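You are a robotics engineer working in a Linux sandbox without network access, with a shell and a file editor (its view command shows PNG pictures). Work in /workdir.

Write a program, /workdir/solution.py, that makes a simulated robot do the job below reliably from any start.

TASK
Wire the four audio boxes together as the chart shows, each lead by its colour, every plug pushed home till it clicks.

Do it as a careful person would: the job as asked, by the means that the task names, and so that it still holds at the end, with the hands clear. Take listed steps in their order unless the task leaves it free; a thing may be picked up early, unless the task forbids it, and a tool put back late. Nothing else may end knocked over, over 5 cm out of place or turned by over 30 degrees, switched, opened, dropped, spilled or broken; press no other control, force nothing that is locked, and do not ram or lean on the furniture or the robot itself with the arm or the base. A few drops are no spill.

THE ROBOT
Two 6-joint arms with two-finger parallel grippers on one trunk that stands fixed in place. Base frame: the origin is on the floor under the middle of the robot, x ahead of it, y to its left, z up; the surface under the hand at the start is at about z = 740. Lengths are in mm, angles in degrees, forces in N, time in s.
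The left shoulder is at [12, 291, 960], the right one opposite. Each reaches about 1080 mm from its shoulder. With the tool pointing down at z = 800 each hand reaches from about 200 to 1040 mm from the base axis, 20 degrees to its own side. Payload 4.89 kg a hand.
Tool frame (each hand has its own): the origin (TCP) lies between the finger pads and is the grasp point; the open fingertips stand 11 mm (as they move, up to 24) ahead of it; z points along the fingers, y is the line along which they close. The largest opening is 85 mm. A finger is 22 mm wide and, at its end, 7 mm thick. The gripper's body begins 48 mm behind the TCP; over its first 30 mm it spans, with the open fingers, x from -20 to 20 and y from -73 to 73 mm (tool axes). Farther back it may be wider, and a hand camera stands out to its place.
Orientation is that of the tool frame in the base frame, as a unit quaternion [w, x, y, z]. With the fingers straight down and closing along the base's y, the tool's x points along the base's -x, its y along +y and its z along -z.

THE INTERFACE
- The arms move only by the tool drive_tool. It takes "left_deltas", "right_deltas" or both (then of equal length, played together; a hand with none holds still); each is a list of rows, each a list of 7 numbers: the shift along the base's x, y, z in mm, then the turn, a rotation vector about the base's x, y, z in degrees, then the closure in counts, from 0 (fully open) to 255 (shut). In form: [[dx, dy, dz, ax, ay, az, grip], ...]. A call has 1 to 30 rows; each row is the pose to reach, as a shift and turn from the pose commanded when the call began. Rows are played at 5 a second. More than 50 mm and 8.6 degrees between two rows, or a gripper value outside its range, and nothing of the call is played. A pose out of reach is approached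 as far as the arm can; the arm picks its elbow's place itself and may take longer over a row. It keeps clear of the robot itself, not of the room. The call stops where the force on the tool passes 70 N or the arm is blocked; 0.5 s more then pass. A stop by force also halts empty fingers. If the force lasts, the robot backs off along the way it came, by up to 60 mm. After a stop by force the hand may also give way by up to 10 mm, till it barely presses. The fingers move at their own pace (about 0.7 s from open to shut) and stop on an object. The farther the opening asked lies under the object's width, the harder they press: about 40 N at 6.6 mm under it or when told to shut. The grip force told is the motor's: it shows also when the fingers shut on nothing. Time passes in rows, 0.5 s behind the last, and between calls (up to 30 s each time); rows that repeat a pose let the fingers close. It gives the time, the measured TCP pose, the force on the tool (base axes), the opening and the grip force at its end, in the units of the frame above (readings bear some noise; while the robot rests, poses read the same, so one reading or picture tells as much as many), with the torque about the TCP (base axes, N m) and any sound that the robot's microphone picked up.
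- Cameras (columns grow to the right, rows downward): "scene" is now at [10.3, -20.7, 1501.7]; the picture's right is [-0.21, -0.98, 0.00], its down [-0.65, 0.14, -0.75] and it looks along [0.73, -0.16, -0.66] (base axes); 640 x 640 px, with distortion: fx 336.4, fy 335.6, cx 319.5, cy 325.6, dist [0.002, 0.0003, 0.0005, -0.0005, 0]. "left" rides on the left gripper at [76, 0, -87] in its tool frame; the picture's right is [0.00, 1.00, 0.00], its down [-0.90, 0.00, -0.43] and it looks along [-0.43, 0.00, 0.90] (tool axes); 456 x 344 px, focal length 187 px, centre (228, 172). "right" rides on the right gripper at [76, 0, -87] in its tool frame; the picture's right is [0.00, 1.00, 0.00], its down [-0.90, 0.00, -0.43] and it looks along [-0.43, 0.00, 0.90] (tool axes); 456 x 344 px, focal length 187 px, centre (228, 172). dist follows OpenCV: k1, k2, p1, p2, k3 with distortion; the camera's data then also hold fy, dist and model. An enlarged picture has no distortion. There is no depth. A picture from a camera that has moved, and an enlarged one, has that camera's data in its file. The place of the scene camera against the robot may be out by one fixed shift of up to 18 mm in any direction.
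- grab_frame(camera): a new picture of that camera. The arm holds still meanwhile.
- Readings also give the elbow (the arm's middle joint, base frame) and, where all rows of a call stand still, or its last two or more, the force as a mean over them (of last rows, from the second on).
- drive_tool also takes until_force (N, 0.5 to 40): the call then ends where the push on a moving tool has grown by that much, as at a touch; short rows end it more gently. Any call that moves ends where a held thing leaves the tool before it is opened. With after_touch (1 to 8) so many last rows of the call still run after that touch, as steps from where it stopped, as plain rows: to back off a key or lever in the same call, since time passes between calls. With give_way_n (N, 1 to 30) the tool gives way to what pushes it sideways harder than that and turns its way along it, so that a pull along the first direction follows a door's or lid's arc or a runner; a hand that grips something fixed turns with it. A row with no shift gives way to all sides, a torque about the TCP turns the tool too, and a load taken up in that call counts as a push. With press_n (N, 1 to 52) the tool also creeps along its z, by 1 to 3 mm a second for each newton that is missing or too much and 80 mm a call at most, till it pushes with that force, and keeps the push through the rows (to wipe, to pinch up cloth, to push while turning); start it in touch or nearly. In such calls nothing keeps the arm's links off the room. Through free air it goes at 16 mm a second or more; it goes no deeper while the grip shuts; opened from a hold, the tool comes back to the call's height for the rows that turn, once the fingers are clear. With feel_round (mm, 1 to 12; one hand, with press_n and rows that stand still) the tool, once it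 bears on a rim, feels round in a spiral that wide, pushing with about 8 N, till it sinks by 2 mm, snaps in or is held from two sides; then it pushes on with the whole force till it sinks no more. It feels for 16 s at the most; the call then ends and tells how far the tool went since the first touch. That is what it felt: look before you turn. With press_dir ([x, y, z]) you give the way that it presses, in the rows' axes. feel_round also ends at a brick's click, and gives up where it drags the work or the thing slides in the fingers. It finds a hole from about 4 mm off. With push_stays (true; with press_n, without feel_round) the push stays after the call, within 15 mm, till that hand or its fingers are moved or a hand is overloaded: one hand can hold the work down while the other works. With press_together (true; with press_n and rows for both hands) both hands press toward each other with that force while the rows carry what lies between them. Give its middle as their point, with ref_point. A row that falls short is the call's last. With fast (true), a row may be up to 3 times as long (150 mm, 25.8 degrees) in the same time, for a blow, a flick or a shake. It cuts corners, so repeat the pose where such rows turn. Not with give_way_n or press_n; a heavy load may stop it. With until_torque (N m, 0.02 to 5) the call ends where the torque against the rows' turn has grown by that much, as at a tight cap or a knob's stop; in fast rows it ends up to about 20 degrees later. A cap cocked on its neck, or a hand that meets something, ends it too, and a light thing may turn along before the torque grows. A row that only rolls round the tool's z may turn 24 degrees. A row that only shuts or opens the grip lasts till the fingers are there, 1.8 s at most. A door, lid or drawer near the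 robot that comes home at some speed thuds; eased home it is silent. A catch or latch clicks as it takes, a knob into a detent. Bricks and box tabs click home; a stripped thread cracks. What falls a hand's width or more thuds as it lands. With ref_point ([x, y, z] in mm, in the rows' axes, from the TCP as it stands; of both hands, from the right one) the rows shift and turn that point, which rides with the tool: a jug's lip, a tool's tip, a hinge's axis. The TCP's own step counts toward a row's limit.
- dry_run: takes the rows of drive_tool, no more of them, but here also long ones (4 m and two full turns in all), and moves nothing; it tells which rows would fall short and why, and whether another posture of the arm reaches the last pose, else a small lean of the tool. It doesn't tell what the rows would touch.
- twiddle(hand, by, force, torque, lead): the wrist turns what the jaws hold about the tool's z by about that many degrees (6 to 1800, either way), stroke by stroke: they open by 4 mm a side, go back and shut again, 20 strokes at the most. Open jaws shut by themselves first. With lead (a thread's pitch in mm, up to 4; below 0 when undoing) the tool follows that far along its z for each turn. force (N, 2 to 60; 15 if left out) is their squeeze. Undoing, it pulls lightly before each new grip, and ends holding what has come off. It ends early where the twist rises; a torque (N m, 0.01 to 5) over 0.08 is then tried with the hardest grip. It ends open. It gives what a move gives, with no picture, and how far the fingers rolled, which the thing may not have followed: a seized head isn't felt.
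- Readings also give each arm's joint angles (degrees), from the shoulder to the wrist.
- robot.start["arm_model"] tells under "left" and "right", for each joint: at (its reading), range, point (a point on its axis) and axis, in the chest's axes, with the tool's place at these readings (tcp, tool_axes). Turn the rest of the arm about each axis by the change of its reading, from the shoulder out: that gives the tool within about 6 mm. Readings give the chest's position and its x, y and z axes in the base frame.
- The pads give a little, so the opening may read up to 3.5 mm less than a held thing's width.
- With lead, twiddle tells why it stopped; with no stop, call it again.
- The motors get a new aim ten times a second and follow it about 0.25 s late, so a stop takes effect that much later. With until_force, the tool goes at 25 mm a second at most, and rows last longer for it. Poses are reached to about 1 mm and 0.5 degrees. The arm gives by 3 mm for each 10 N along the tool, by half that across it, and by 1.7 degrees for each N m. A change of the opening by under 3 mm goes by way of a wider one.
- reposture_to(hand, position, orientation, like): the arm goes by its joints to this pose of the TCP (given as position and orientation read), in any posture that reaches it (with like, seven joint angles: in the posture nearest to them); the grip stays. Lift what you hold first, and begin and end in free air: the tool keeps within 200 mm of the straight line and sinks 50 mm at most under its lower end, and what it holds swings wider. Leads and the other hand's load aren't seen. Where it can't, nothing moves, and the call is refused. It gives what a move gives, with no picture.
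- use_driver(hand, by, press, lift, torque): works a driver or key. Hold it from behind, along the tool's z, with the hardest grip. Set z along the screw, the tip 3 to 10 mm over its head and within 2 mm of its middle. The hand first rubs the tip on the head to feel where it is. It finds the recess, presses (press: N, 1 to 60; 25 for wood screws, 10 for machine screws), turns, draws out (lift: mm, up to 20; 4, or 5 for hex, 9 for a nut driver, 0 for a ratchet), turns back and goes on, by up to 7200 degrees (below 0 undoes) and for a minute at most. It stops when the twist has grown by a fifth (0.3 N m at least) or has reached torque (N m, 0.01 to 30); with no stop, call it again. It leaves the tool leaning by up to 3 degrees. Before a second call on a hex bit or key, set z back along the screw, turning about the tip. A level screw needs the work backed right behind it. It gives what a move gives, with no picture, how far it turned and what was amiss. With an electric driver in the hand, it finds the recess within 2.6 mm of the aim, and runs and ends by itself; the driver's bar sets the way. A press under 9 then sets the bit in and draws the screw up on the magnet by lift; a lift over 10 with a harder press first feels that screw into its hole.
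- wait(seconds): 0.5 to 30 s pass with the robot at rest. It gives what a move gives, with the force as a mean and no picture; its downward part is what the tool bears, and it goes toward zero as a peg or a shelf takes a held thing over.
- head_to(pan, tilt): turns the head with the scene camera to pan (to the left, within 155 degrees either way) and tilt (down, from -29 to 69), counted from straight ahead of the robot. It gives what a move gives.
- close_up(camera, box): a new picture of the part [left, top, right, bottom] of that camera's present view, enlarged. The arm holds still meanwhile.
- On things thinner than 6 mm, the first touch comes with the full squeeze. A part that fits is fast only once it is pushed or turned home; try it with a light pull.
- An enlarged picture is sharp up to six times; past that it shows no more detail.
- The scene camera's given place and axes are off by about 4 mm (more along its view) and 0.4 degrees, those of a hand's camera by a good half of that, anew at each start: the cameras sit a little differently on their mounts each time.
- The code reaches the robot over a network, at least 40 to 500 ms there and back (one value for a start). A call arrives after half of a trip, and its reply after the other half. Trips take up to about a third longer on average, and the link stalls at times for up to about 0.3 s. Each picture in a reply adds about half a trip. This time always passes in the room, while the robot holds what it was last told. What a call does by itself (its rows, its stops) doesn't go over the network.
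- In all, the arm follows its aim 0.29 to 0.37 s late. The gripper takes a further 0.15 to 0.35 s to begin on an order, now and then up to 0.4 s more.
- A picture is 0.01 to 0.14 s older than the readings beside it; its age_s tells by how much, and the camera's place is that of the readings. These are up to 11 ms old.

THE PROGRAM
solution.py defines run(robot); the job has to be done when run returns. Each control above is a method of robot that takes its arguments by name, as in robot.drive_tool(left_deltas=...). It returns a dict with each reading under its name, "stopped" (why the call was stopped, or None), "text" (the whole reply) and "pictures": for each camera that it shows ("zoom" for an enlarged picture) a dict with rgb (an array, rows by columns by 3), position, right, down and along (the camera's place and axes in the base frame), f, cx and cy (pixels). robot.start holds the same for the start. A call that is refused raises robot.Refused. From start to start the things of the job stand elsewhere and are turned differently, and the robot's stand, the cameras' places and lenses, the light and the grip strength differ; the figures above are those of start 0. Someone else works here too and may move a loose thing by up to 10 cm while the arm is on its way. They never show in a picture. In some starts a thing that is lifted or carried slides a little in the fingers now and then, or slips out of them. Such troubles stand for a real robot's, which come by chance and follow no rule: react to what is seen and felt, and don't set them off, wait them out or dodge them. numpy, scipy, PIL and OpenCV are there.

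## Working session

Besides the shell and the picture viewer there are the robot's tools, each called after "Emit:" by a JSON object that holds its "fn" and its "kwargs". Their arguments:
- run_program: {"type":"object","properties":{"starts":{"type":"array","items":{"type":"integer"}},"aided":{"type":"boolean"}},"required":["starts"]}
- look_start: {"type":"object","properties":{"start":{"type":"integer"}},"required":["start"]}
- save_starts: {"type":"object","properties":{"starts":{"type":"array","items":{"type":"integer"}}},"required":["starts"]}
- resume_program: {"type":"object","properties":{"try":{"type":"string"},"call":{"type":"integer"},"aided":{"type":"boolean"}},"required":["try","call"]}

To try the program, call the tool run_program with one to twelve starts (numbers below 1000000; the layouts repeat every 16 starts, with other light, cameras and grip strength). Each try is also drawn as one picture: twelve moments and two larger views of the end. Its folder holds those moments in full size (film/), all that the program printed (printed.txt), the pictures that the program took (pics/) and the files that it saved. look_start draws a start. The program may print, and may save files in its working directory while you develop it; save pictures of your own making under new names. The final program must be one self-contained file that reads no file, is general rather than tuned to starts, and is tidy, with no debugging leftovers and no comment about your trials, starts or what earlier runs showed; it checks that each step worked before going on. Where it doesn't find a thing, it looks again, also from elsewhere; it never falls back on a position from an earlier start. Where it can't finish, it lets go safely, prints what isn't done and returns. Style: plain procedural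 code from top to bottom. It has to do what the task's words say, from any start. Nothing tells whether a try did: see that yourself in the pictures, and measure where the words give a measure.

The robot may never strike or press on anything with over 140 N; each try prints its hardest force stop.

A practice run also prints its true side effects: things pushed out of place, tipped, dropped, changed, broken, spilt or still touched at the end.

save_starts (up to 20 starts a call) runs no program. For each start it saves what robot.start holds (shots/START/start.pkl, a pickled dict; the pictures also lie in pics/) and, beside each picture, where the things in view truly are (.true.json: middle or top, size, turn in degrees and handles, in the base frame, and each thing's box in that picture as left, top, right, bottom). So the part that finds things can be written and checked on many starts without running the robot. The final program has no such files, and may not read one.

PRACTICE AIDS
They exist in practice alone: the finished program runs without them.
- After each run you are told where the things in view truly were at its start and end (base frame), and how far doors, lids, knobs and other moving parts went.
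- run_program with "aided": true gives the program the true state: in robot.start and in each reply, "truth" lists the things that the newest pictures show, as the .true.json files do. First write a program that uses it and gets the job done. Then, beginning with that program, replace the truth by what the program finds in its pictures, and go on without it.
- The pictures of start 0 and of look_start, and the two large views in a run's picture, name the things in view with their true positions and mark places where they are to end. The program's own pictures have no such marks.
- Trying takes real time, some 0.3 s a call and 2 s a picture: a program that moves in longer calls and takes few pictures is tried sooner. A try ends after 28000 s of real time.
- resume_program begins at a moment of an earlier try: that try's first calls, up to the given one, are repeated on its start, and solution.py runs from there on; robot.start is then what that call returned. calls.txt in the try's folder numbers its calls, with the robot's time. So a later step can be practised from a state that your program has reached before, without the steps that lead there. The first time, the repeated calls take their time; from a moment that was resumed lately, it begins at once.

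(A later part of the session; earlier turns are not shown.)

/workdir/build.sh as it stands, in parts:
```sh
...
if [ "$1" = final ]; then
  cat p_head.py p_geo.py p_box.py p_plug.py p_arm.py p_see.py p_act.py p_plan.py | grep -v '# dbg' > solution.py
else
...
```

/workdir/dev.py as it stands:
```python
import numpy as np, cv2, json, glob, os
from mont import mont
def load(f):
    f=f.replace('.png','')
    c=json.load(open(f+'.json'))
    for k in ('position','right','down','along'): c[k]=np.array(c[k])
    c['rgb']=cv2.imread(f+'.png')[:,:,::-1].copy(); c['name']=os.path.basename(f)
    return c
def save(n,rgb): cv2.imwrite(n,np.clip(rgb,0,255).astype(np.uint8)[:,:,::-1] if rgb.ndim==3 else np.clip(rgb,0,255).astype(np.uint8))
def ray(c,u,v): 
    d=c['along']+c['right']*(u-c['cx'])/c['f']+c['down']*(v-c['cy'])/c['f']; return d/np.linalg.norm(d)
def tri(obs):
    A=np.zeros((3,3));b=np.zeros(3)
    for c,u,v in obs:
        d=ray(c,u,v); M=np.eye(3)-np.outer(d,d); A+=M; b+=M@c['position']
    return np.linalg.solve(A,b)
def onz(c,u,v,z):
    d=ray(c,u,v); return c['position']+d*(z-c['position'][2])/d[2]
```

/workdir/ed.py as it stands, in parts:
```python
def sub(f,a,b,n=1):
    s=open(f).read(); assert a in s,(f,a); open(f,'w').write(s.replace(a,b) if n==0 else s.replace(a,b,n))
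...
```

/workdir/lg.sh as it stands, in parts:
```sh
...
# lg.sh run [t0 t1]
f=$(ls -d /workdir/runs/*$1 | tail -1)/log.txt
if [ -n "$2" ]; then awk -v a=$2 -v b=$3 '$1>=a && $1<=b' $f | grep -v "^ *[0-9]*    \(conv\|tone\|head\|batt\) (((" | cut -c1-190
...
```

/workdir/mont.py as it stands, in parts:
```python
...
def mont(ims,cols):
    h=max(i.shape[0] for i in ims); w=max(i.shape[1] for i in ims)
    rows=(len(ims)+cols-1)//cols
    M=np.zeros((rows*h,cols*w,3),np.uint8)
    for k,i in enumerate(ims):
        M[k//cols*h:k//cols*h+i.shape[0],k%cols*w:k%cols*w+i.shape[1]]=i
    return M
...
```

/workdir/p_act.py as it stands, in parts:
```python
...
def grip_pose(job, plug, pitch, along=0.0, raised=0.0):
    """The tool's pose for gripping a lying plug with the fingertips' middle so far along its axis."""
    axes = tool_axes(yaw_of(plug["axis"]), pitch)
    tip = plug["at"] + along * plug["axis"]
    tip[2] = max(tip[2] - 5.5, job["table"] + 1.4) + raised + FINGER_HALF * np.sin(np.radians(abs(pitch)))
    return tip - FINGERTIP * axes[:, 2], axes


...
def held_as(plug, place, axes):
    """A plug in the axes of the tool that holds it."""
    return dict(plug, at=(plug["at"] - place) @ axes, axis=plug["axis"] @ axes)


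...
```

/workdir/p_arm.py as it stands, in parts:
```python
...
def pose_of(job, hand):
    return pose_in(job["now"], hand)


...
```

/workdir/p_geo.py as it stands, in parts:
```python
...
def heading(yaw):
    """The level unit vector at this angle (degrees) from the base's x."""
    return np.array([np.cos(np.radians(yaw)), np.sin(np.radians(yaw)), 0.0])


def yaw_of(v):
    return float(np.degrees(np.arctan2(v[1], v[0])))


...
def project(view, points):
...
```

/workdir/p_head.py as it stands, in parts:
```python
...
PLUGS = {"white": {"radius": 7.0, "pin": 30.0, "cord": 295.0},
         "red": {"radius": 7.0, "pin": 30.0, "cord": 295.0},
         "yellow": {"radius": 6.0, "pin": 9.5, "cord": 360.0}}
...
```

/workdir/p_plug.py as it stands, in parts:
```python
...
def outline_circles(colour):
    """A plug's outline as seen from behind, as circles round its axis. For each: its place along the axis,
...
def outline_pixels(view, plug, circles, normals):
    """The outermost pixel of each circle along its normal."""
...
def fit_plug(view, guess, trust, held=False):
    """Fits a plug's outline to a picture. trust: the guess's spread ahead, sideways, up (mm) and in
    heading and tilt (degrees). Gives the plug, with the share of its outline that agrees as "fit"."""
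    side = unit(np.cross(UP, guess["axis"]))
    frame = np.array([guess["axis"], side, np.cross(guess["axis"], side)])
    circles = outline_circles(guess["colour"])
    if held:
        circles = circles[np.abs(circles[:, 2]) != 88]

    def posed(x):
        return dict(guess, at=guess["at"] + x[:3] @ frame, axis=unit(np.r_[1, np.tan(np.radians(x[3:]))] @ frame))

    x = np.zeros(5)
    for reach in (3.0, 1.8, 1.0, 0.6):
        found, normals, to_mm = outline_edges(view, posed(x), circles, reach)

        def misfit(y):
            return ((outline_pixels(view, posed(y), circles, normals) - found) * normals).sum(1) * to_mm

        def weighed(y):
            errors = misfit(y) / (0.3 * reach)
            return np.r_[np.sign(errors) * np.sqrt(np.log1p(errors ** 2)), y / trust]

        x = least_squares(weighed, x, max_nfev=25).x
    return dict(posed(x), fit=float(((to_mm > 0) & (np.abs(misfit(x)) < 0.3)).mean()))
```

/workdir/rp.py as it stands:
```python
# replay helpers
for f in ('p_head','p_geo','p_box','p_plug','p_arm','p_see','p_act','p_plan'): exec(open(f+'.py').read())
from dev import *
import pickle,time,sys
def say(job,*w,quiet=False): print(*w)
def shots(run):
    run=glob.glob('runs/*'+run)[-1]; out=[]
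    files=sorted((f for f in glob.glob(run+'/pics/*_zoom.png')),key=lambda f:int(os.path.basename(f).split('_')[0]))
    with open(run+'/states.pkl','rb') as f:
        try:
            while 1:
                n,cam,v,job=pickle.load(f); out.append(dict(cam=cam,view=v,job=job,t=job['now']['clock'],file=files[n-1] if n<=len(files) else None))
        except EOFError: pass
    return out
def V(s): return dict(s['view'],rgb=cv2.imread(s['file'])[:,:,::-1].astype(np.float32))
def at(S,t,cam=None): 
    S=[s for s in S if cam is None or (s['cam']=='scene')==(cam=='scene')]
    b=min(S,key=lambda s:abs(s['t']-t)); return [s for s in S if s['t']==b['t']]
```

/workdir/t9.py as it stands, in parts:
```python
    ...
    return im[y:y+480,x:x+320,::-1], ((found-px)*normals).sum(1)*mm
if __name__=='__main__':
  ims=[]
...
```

View /workdir/v/a.png

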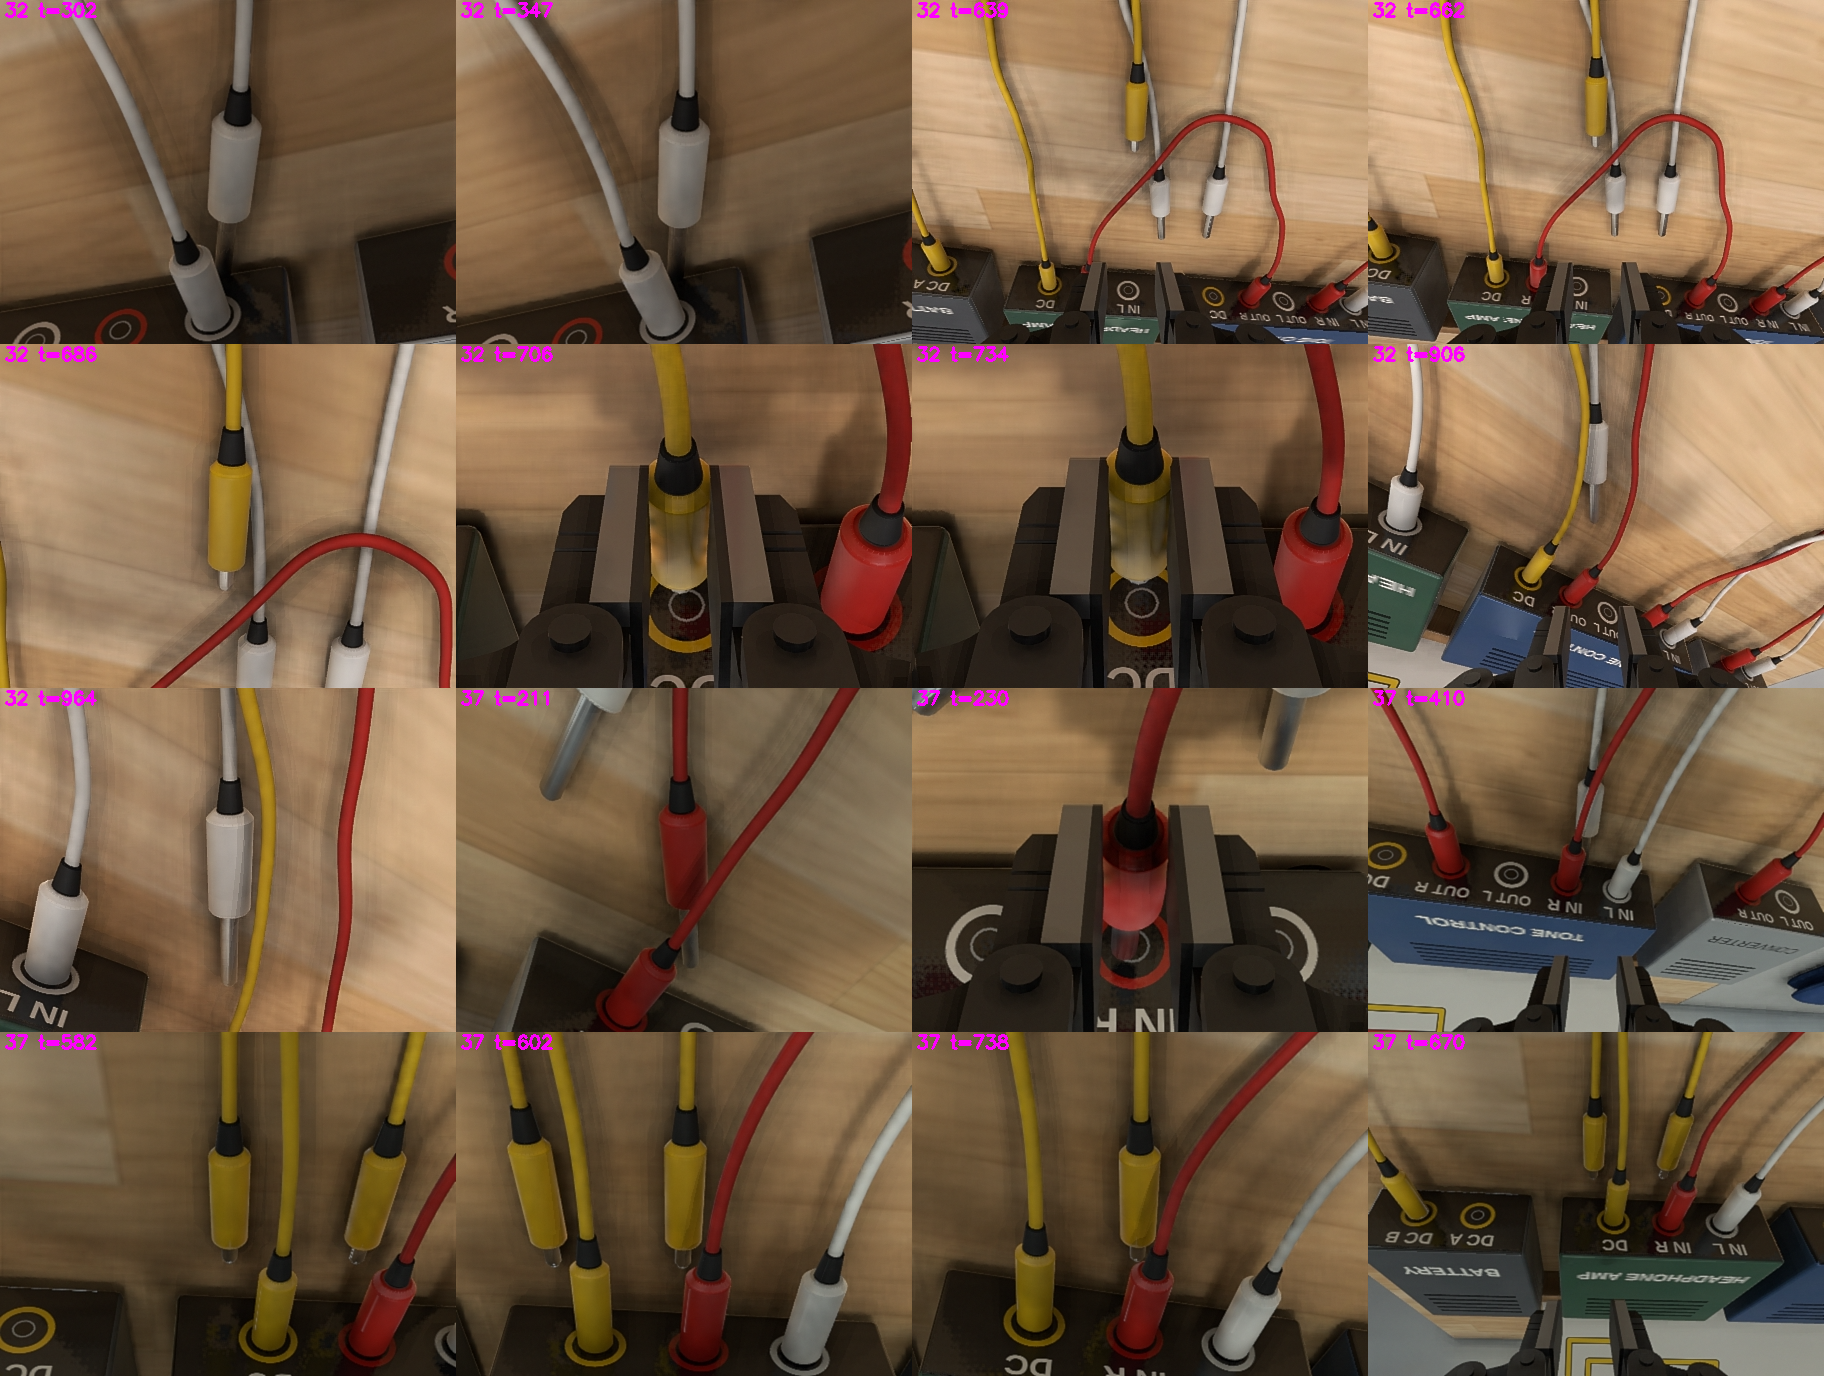

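```bash
cd /workdir && cat > th.py <<'E'
from rp import *
import re
def cases(runs):
    out=[]
    for run in runs:
        S=shots(run); L=open(glob.glob('runs/*'+run)[-1]+'/log.txt').read().split('\n')
        for i,l in enumerate(L):
            m=re.match(r" *(\d+) (white|red|yellow) s,d,yaw.*\['(\w+)', (\d+)",l)
            if m: colour,hand,pitch=m[2],m[3],int(m[4])
            m=re.match(r" *(\d+) +grip \[(.*)\] short (\S+)",l)
            if m: g=np.array(m[2].split(),float); short=float(m[3])
            m=re.match(r" *(\d+) +held ",l)
            if m:
                s=at(S,int(m[1]),'hand')[-1]; job=s['job']
                plug=dict(colour=colour,at=np.array([0,0,job['table']+PLUGS[colour]['radius']]),axis=heading(0))
                p,a=grip_pose(job,plug,pitch,g[1],g[3]); held=held_as(plug,p-short*a[:,2],a)
                home=next((x for x in L[i:i+40] if ' home ' in x),'')
                out.append(dict(run=run,t=s['t'],s=s,hand=hand,held=held,line=l,home=home))
    return out
def draw(view,plug,im,col,K=2):
    circles=outline_circles(plug['colour']); circles=circles[np.abs(circles[:,2])!=88]
    ahead=np.diff(project(view,[plug['at'],plug['at']+plug['axis']]),axis=0)[0]
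    an=np.radians(yaw_of(ahead)+circles[:,2]); px=outline_pixels(view,plug,circles,np.column_stack([np.cos(an),np.sin(an)]))
    for p in px: cv2.circle(im,(int(p[0]*K),int(p[1]*K)),2,col,-1)
if __name__=='__main__':
    C=cases(['010_start32','010_start37','010_start38']); ims=[]
    for c in C:
        view=V(c['s']); place,axes=pose_of(c['s']['job'],c['hand']); held=c['held']
        guess=dict(held,at=place+axes@held['at'],axis=axes@held['axis']); trust=np.array([3,0.7,3,3,10])
        b=fit_plug(view,guess,trust,held=True); h=held_as(b,place,axes)
        print(c['run'][-2:],round(c['t']),held['colour'],(h['at']-held['at']).round(1),(57*(h['axis']-held['axis'])).round(),round(b['fit'],2),'|',c['home'][7:])
        if b['fit']<0.85:
            im=cv2.resize(cv2.imread(c['s']['file']),None,fx=2,fy=2); draw(view,guess,im,(255,0,0)); draw(view,b,im,(0,255,0))
            u,v=(project(view,guess['at'])*2).astype(int); im=im[max(v-230,0):v+170,u-150:u+150].copy(); cv2.putText(im,f"{c['run'][-2:]} {c['t']:.0f}",(4,16),0,.6,(255,0,255),2); ims.append(cv2.resize(im,(300,400)))
    from mont import mont
    cv2.imwrite('v/a.png',mont(ims,5))
E
python th.py
```

```text
32 80 yellow [ 0.6 -0.5  0.1] [-1. -0. -2.] 0.83 | home True [0.  0.5 0.4] 11
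32 123 yellow [-0.7 -0.3  2.1] [-0. -1. -1.] 1.0 | home True [ 1.9  0.4 -0.7] 9
32 172 red [ 0.4 -0.4  0.6] [-0. -0. -0.] 0.94 | home True [-0.6 -0.1  0.3] 9
32 219 red [ 0.2 -0.3  0.1] [-1.  0. -1.] 0.97 | home True [-0.8  0.5  0.5] 8
32 269 white [ 0.6 -0.2  0.8] [-1. -0. -2.] 0.92 | home True [-0.8  0.3  0.2] 7
32 416 white [-0.1  0.9  1.2] [ 0. -1.  0.] 0.89 | home True [8.8 0.5 0.4] 10
32 497 red [0.4 0.8 1.9] [0. 0. 0.] 0.97 | home True [5.8 2.  0.2] 15
32 548 red [0.2 0.7 2.1] [-2. -0. -3.] 1.0 | home True [ 4.8 -0.  -0.9] 14
32 614 yellow [ 2.5 -0.1  0.4] [-0. -0. -0.] 1.0 | home True [ 0.1  0.7 -0.1] 11
32 706 yellow [-1.4 -0.4 -0.2] [1. 0. 1.] 0.61 | home False [2.3 1.2 1. ] 31
32 734 yellow [-0.9 -0.1 -0.3] [ 0. -0.  1.] 0.64 | home True [-1.7  0.6  0.1] 7
32 820 yellow [ 0.6 -0.4  0.3] [-1. -1. -1.] 0.61 | home True [-1.7  0.6  0.1] 7
32 874 white [-0.3 -0.3 -0.4] [ 0. -1.  0.] 1.0 | home True [-1.   0.3  0.2] 10
32 982 white [ 0.1 -0.5 -0.2] [-0. -1. -0.] 0.94 | home True [-0.8 -0.4  0.6] 10
37 96 yellow [ 0.2 -1.  -0.1] [-0. -1. -0.] 1.0 | home True [-1.6 -0.3 -0.2] 14
37 137 yellow [-0.2 -0.6 -1. ] [-0. -1. -0.] 1.0 | home True [-1.9  0.1  0.1] 9
37 180 red [ 0.8 -1.1  0.9] [-0. -0. -0.] 0.97 | home True [ 0.4 -1.   0.5] 11
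37 230 red [-4.2 -1.3  1.2] [-0. -2. -1.] 0.72 | home True [-8.8  1.   5. ] 12
37 286 red [ 1.6 -0.9  0.9] [-0. -0. -0.] 1.0 | home True [-1.2 -0.2  0.6] 11
37 333 red [-0.2 -0.7 -1.2] [3. 1. 4.] 0.86 | home True [-1.4  0.2 -0.4] 12
37 380 white [ 1.4 -1.1 -1.3] [ 2. -1.  3.] 0.97 | home True [-2.1 -0.3  0.4] 16
37 463 white [ 1.4 -0.7  0.1] [-0.  0. -0.] 0.92 | home True [-2.   0.4  0.3] 8
37 508 white [ 1.6 -1.2 -0.3] [-1. -1. -1.] 1.0 | home True [-2.8 -0.7  0.5] 9
37 553 white [-0.9 -0.9 -1. ] [-0. -1. -0.] 0.92 | home True [-1.2 -0.1  1. ] 8
37 713 yellow [ 0.9 -0.6 -0.6] [-0. -0. -0.] 1.0 | home True [-1.6  0.3  0.3] 11
37 806 yellow [-0.6 -1.1  0.1] [-1. -0. -1.] 1.0 | home True [-2.2 -0.2  0.8] 9
38 92 yellow [ 1.9 -0.5 -0.2] [-0. -1. -1.] 0.86 | home True [-2.5  0.2  1. ] 8
38 131 yellow [ 0.6 -0.7  0.1] [-0.  0. -1.] 0.97 | home True [-0.3  0.7 -0.2] 12
38 175 red [-0.4 -0.7  1.1] [-0. -0. -1.] 0.89 | home True [-0.9 -0.2  0.5] 10
38 218 red [-1.3 -0.5  0.6] [-0.  0. -1.] 1.0 | home True [-1.  -0.   0.7] 11
38 267 yellow [ 1.  -0.6 -0.3] [-0.  0. -1.] 0.97 | home True [-2.4 -0.2  0.4] 8
38 303 yellow [ 2.1 -0.8 -0.7] [-0. -1. -1.] 0.97 | home True [-2.1 -0.2  0.3] 9
38 340 white [-0.4 -0.7  0.2] [-0. -0. -0.] 0.94 | home True [-1.6  0.1  0.2] 11
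38 385 white [ 1.  -0.7 -0.5] [-0. -1. -0.] 1.0 | home True [-1.3 -0.3  1. ] 14
38 431 red [-0.3 -0.4  1. ] [-1.  1. -1.] 0.97 | home True [0.2 0.1 0. ] 13
38 476 red [ 0.7 -0.7  1.3] [-1. -0. -1.] 1.0 | home True [ 0.4 -0.6  0.2] 11
38 524 white [ 0.1 -0.9  0.9] [-0. -0. -1.] 0.78 | home True [-1.8  0.1  0.3] 8
38 567 white [-1.2 -1.1 -0.6] [-0. -1. -0.] 0.94 | home True [-0.9 -0.1  0.6] 8
```

View /workdir/v/a.png

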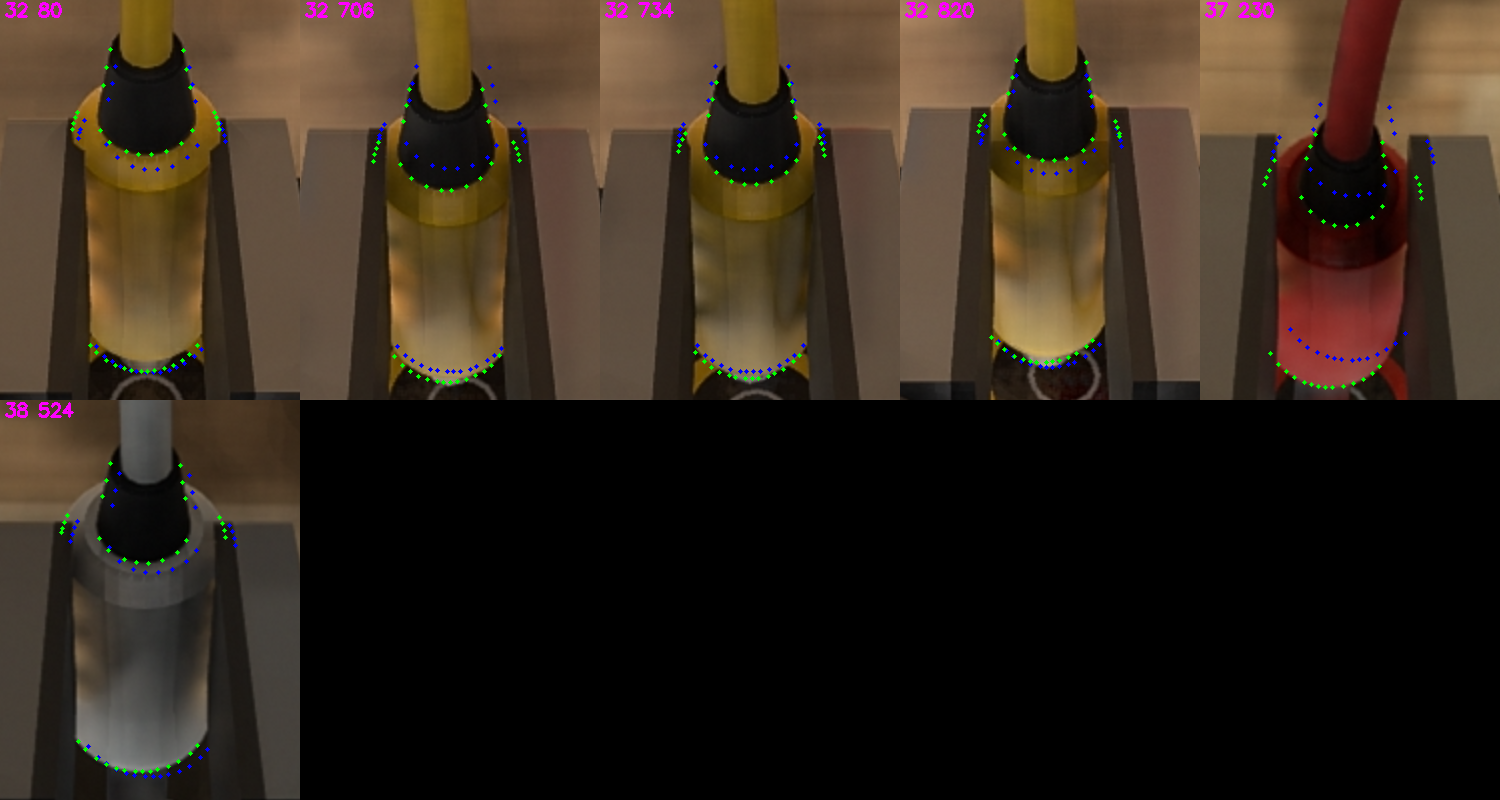

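```bash
cd /workdir && cat ed.py && python - <<'E'
from ed import *
sub('p_plug.py',"        circles = circles[np.abs(circles[:, 2]) != 88]","        circles = circles[(np.abs(circles[:, 2]) < 80) | (circles[:, 3] == 3)]")
E
python th.py | cut -c1-110
```

```text
def sub(f,a,b,n=1):
    s=open(f).read(); assert a in s,(f,a); open(f,'w').write(s.replace(a,b) if n==0 else s.replace(a,b,n))
def func(f,name,new):
    import re
    s=open(f).read(); m=re.search(r'^def '+name+r'\(.*?(?=^\S|\Z)',s.replace('\n\n\n','\n\n\n'),re.S|re.M)
    i=s.index('def '+name+'('); m=re.compile(r'\n\n\n(?=\S|\Z)').search(s,i); j=m.end() if m else len(s)
    open(f,'w').write(s[:i]+(new.strip('\n')+'\n\n\n' if new else '')+s[j:])
32 80 yellow [ 0.8 -0.3  0.6] [-0.  0. -1.] 0.75 | home True [0.  0.5 0.4] 11
32 123 yellow [ 0.3 -0.3  0.9] [-0. -1. -0.] 1.0 | home True [ 1.9  0.4 -0.7] 9
32 172 red [ 1.1 -0.4 -0.3] [ 0. -0.  0.] 1.0 | home True [-0.6 -0.1  0.3] 9
32 219 red [ 0.5 -0.3 -0.2] [-1.  0. -1.] 1.0 | home True [-0.8  0.5  0.5] 8
32 269 white [ 1.  -0.3  0.3] [-1. -0. -2.] 1.0 | home True [-0.8  0.3  0.2] 7
32 416 white [-0.1  0.9  1.1] [ 0. -1.  1.] 1.0 | home True [8.8 0.5 0.4] 10
32 497 red [0.4 0.8 2. ] [0. 0. 0.] 1.0 | home True [5.8 2.  0.2] 15
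32 548 red [1.  0.7 1. ] [-1. -0. -3.] 1.0 | home True [ 4.8 -0.  -0.9] 14
32 614 yellow [ 2.4 -0.1  0.5] [-0. -0. -0.] 1.0 | home True [ 0.1  0.7 -0.1] 11
32 706 yellow [-1.1 -0.2 -0.4] [1. 1. 2.] 0.86 | home False [2.3 1.2 1. ] 31
32 734 yellow [-0.6  0.  -0.6] [ 1. -0.  1.] 0.75 | home True [-1.7  0.6  0.1] 7
32 820 yellow [ 0.5 -0.4  0.4] [-1. -1. -1.] 0.71 | home True [-1.7  0.6  0.1] 7
32 874 white [-0.2 -0.3 -0.5] [ 0. -1.  0.] 1.0 | home True [-1.   0.3  0.2] 10
32 982 white [ 0.4 -0.5 -0.5] [-0. -1. -0.] 1.0 | home True [-0.8 -0.4  0.6] 10
37 96 yellow [ 0.2 -1.  -0.1] [-0. -1. -0.] 1.0 | home True [-1.6 -0.3 -0.2] 14
37 137 yellow [-0.4 -0.6 -0.7] [-0. -1. -1.] 1.0 | home True [-1.9  0.1  0.1] 9
37 180 red [ 1.  -1.1  0.6] [-0. -0. -0.] 0.96 | home True [ 0.4 -1.   0.5] 11
37 230 red [-3.8 -1.4  0.7] [-0. -2. -1.] 0.89 | home True [-8.8  1.   5. ] 12
37 286 red [ 2.1 -0.9  0.2] [-0. -0. -0.] 1.0 | home True [-1.2 -0.2  0.6] 11
37 333 red [-0.5 -0.7 -0.9] [2. 1. 4.] 0.96 | home True [-1.4  0.2 -0.4] 12
37 380 white [ 1.5 -1.1 -1.4] [ 2. -1.  3.] 1.0 | home True [-2.1 -0.3  0.4] 16
37 463 white [ 1.3 -0.7  0.2] [-0.  0. -0.] 1.0 | home True [-2.   0.4  0.3] 8
37 508 white [ 1.3 -1.2  0.1] [-1. -1. -1.] 1.0 | home True [-2.8 -0.7  0.5] 9
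37 553 white [-0.8 -0.9 -1.1] [-0. -1. -0.] 1.0 | home True [-1.2 -0.1  1. ] 8
37 713 yellow [ 0.6 -0.6 -0. ] [-0. -0. -0.] 1.0 | home True [-1.6  0.3  0.3] 11
37 806 yellow [-0.2 -1.1 -0.4] [-0. -0. -1.] 1.0 | home True [-2.2 -0.2  0.8] 9
38 92 yellow [ 1.  -0.3  0.1] [-1.  0. -3.] 0.71 | home True [-2.5  0.2  1. ] 8
38 131 yellow [ 0.8 -0.7 -0.2] [-0.  0. -1.] 0.96 | home True [-0.3  0.7 -0.2] 12
38 175 red [ 0.6 -0.7 -0.3] [-0. -0. -0.] 0.89 | home True [-0.9 -0.2  0.5] 10
38 218 red [-0.3 -0.5 -0.7] [-0.  0. -0.] 1.0 | home True [-1.  -0.   0.7] 11
38 267 yellow [ 0.9 -0.6 -0.1] [-0.  0. -1.] 0.93 | home True [-2.4 -0.2  0.4] 8
38 303 yellow [ 1.5 -0.8  0.1] [-0. -1. -1.] 0.96 | home True [-2.1 -0.2  0.3] 9
38 340 white [-0.3 -0.7  0.1] [-0. -0. -0.] 1.0 | home True [-1.6  0.1  0.2] 11
38 385 white [ 1.  -0.7 -0.6] [-0. -1. -0.] 1.0 | home True [-1.3 -0.3  1. ] 14
38 431 red [ 0.4 -0.5  0.1] [-0.  1. -1.] 0.96 | home True [0.2 0.1 0. ] 13
38 476 red [ 1.3 -0.7  0.5] [-0. -0. -1.] 1.0 | home True [ 0.4 -0.6  0.2] 11
38 524 white [ 0.8 -0.9 -0.1] [-0. -0. -1.] 1.0 | home True [-1.8  0.1  0.3] 8
38 567 white [-1.5 -1.1 -0.3] [-0. -1. -0.] 1.0 | home True [-0.9 -0.1  0.6] 8
```

```bash
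cd /workdir && python - <<'E'
import re
for r in (32,37,38):
    L=open(f'runs/010_start{r}/log.txt').read().split('\n'); seq=[]; out=[]
    for l in L:
        m=re.match(r" *(\d+) (white|red|yellow) s,d,yaw.*-> \('(\w+)[^']*', (\d)",l)
        if m: c=m[2][0]+m[3][:4]+m[4]
        m=re.match(r" *\d+ +push (\S+) \[(.*)\] (\S+)",l)
        if m: seq.append(m[3])
        if ' home ' in l: print(r,c,' '.join(seq),'|',l[12:]); seq=[]
E
awk '$1>=706 && $1<=750' runs/010_start32/log.txt | cut -c1-100 | head -40
```

```text
32 yhead2 2 6 8 11 | True [0.  0.5 0.4] 11
32 ybatt1 2 5 10 9 | True [ 1.9  0.4 -0.7] 9
32 rhead1 0 -1 8 9 10 9 | True [-0.6 -0.1  0.3] 9
32 rtone3 1 1 8 8 8 8 | True [-0.8  0.5  0.5] 8
32 wtone0 1 1 8 8 8 7 | True [-0.8  0.3  0.2] 7
32 wconv0 0 1 5 9 9 10 11 7 10 | True [8.8 0.5 0.4] 10
32 rconv1 0 0 4 9 10 11 12 15 | True [5.8 2.  0.2] 15
32 rtone1 1 2 3 10 9 9 10 14 | True [ 4.8 -0.  -0.9] 14
32 ybatt0 3 6 8 11 | True [ 0.1  0.7 -0.1] 11
32 ytone4 1 -1 0 9 16 20 22 27 31 | False [2.3 1.2 1. ] 31
32 ytone4 5 7 7 | True [-1.7  0.6  0.1] 7
32 whead0 1 1 9 9 8 10 | True [-1.   0.3  0.2] 10
32 wtone2 0 1 9 8 9 10 | True [-0.8 -0.4  0.6] 10
37 yhead2 6 8 14 | True [-1.6 -0.3 -0.2] 14
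37 ybatt1 5 10 9 | True [-1.9  0.1  0.1] 9
37 rconv1 1 0 11 9 9 11 | True [ 0.4 -1.   0.5] 11
37 rtone1 9 12 1 13 20 23 13 11 12 | True [-8.8  1.   5. ] 12
37 rhead1 0 2 13 11 11 11 | True [-1.2 -0.2  0.6] 11
37 rtone3 0 1 10 10 11 12 | True [-1.4  0.2 -0.4] 12
37 wtone0 0 1 8 9 8 16 | True [-2.1 -0.3  0.4] 16
37 wconv0 2 0 9 8 8 8 | True [-2.   0.4  0.3] 8
37 whead0 0 0 10 8 9 | True [-2.8 -0.7  0.5] 9
37 wtone2 -1 0 11 8 8 8 | True [-1.2 -0.1  1. ] 8
37 ybatt0 5 8 11 | True [-1.6  0.3  0.3] 11
37 ytone4 5 11 9 | True [-2.2 -0.2  0.8] 9
38 ytone4 5 8 8 | True [-2.5  0.2  1. ] 8
38 ybatt0 4 7 8 12 | True [-0.3  0.7 -0.2] 12
38 rhead1 2 1 10 11 9 10 | True [-0.9 -0.2  0.5] 10
38 rtone3 0 0 9 9 9 11 | True [-1.  -0.   0.7] 11
38 yhead2 6 9 8 | True [-2.4 -0.2  0.4] 8
38 ybatt1 5 10 9 | True [-2.1 -0.2  0.3] 9
38 whead0 0 1 10 8 8 11 | True [-1.6  0.1  0.2] 11
38 wtone2 2 1 11 9 7 14 | True [-1.3 -0.3  1. ] 14
38 rtone1 1 1 9 12 10 10 13 | True [0.2 0.1 0. ] 13
38 rconv1 -1 1 9 14 10 10 11 | True [ 0.4 -0.6  0.2] 11
38 wtone0 2 1 6 12 8 8 | True [-1.8  0.1  0.3] 8
38 wconv0 0 1 8 8 8 8 | True [-0.9 -0.1  0.6] 8
 706   box (([-0.3,  0.5,  0.2]), ([0. , 0. , 1. , 0. , 0.3]))
 706   held [-7.9 -0.   8.8] [-1.  0. -1.] 0.75
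 718   in [ 0.7 -0.  -0.3] depth 2.7 [-0.9, 0.2, -0.7]
 718    push 0.0 [-1.  0. -1.] 1
 719    push 2.8 [-0. -1. -0.] -1
 721    push 0.0 [ 0. -0. -1.] 0
 722    push 0.6 [-6.  7. -1.] 9
 723    push 1.5 [-11.  12.   0.] 16
 725    push 1.5 [-15.  14.   3.] 20
 726    push 1.7 [-16.  16.   2.] 22
 727    push 1.8 [-20.  18.   2.] 27
 729    push 2.6 [-24.  21.   2.] 31
 729   home False [2.3 1.2 1. ] 31
 734   box (([ 0.9, -0.7,  0.3]), ([0. , 0.2, 0.9, 0. , 0.4]))
 734   held [-4.   0.6 -0.6] [ -4.   1. -19.] 0.75
```

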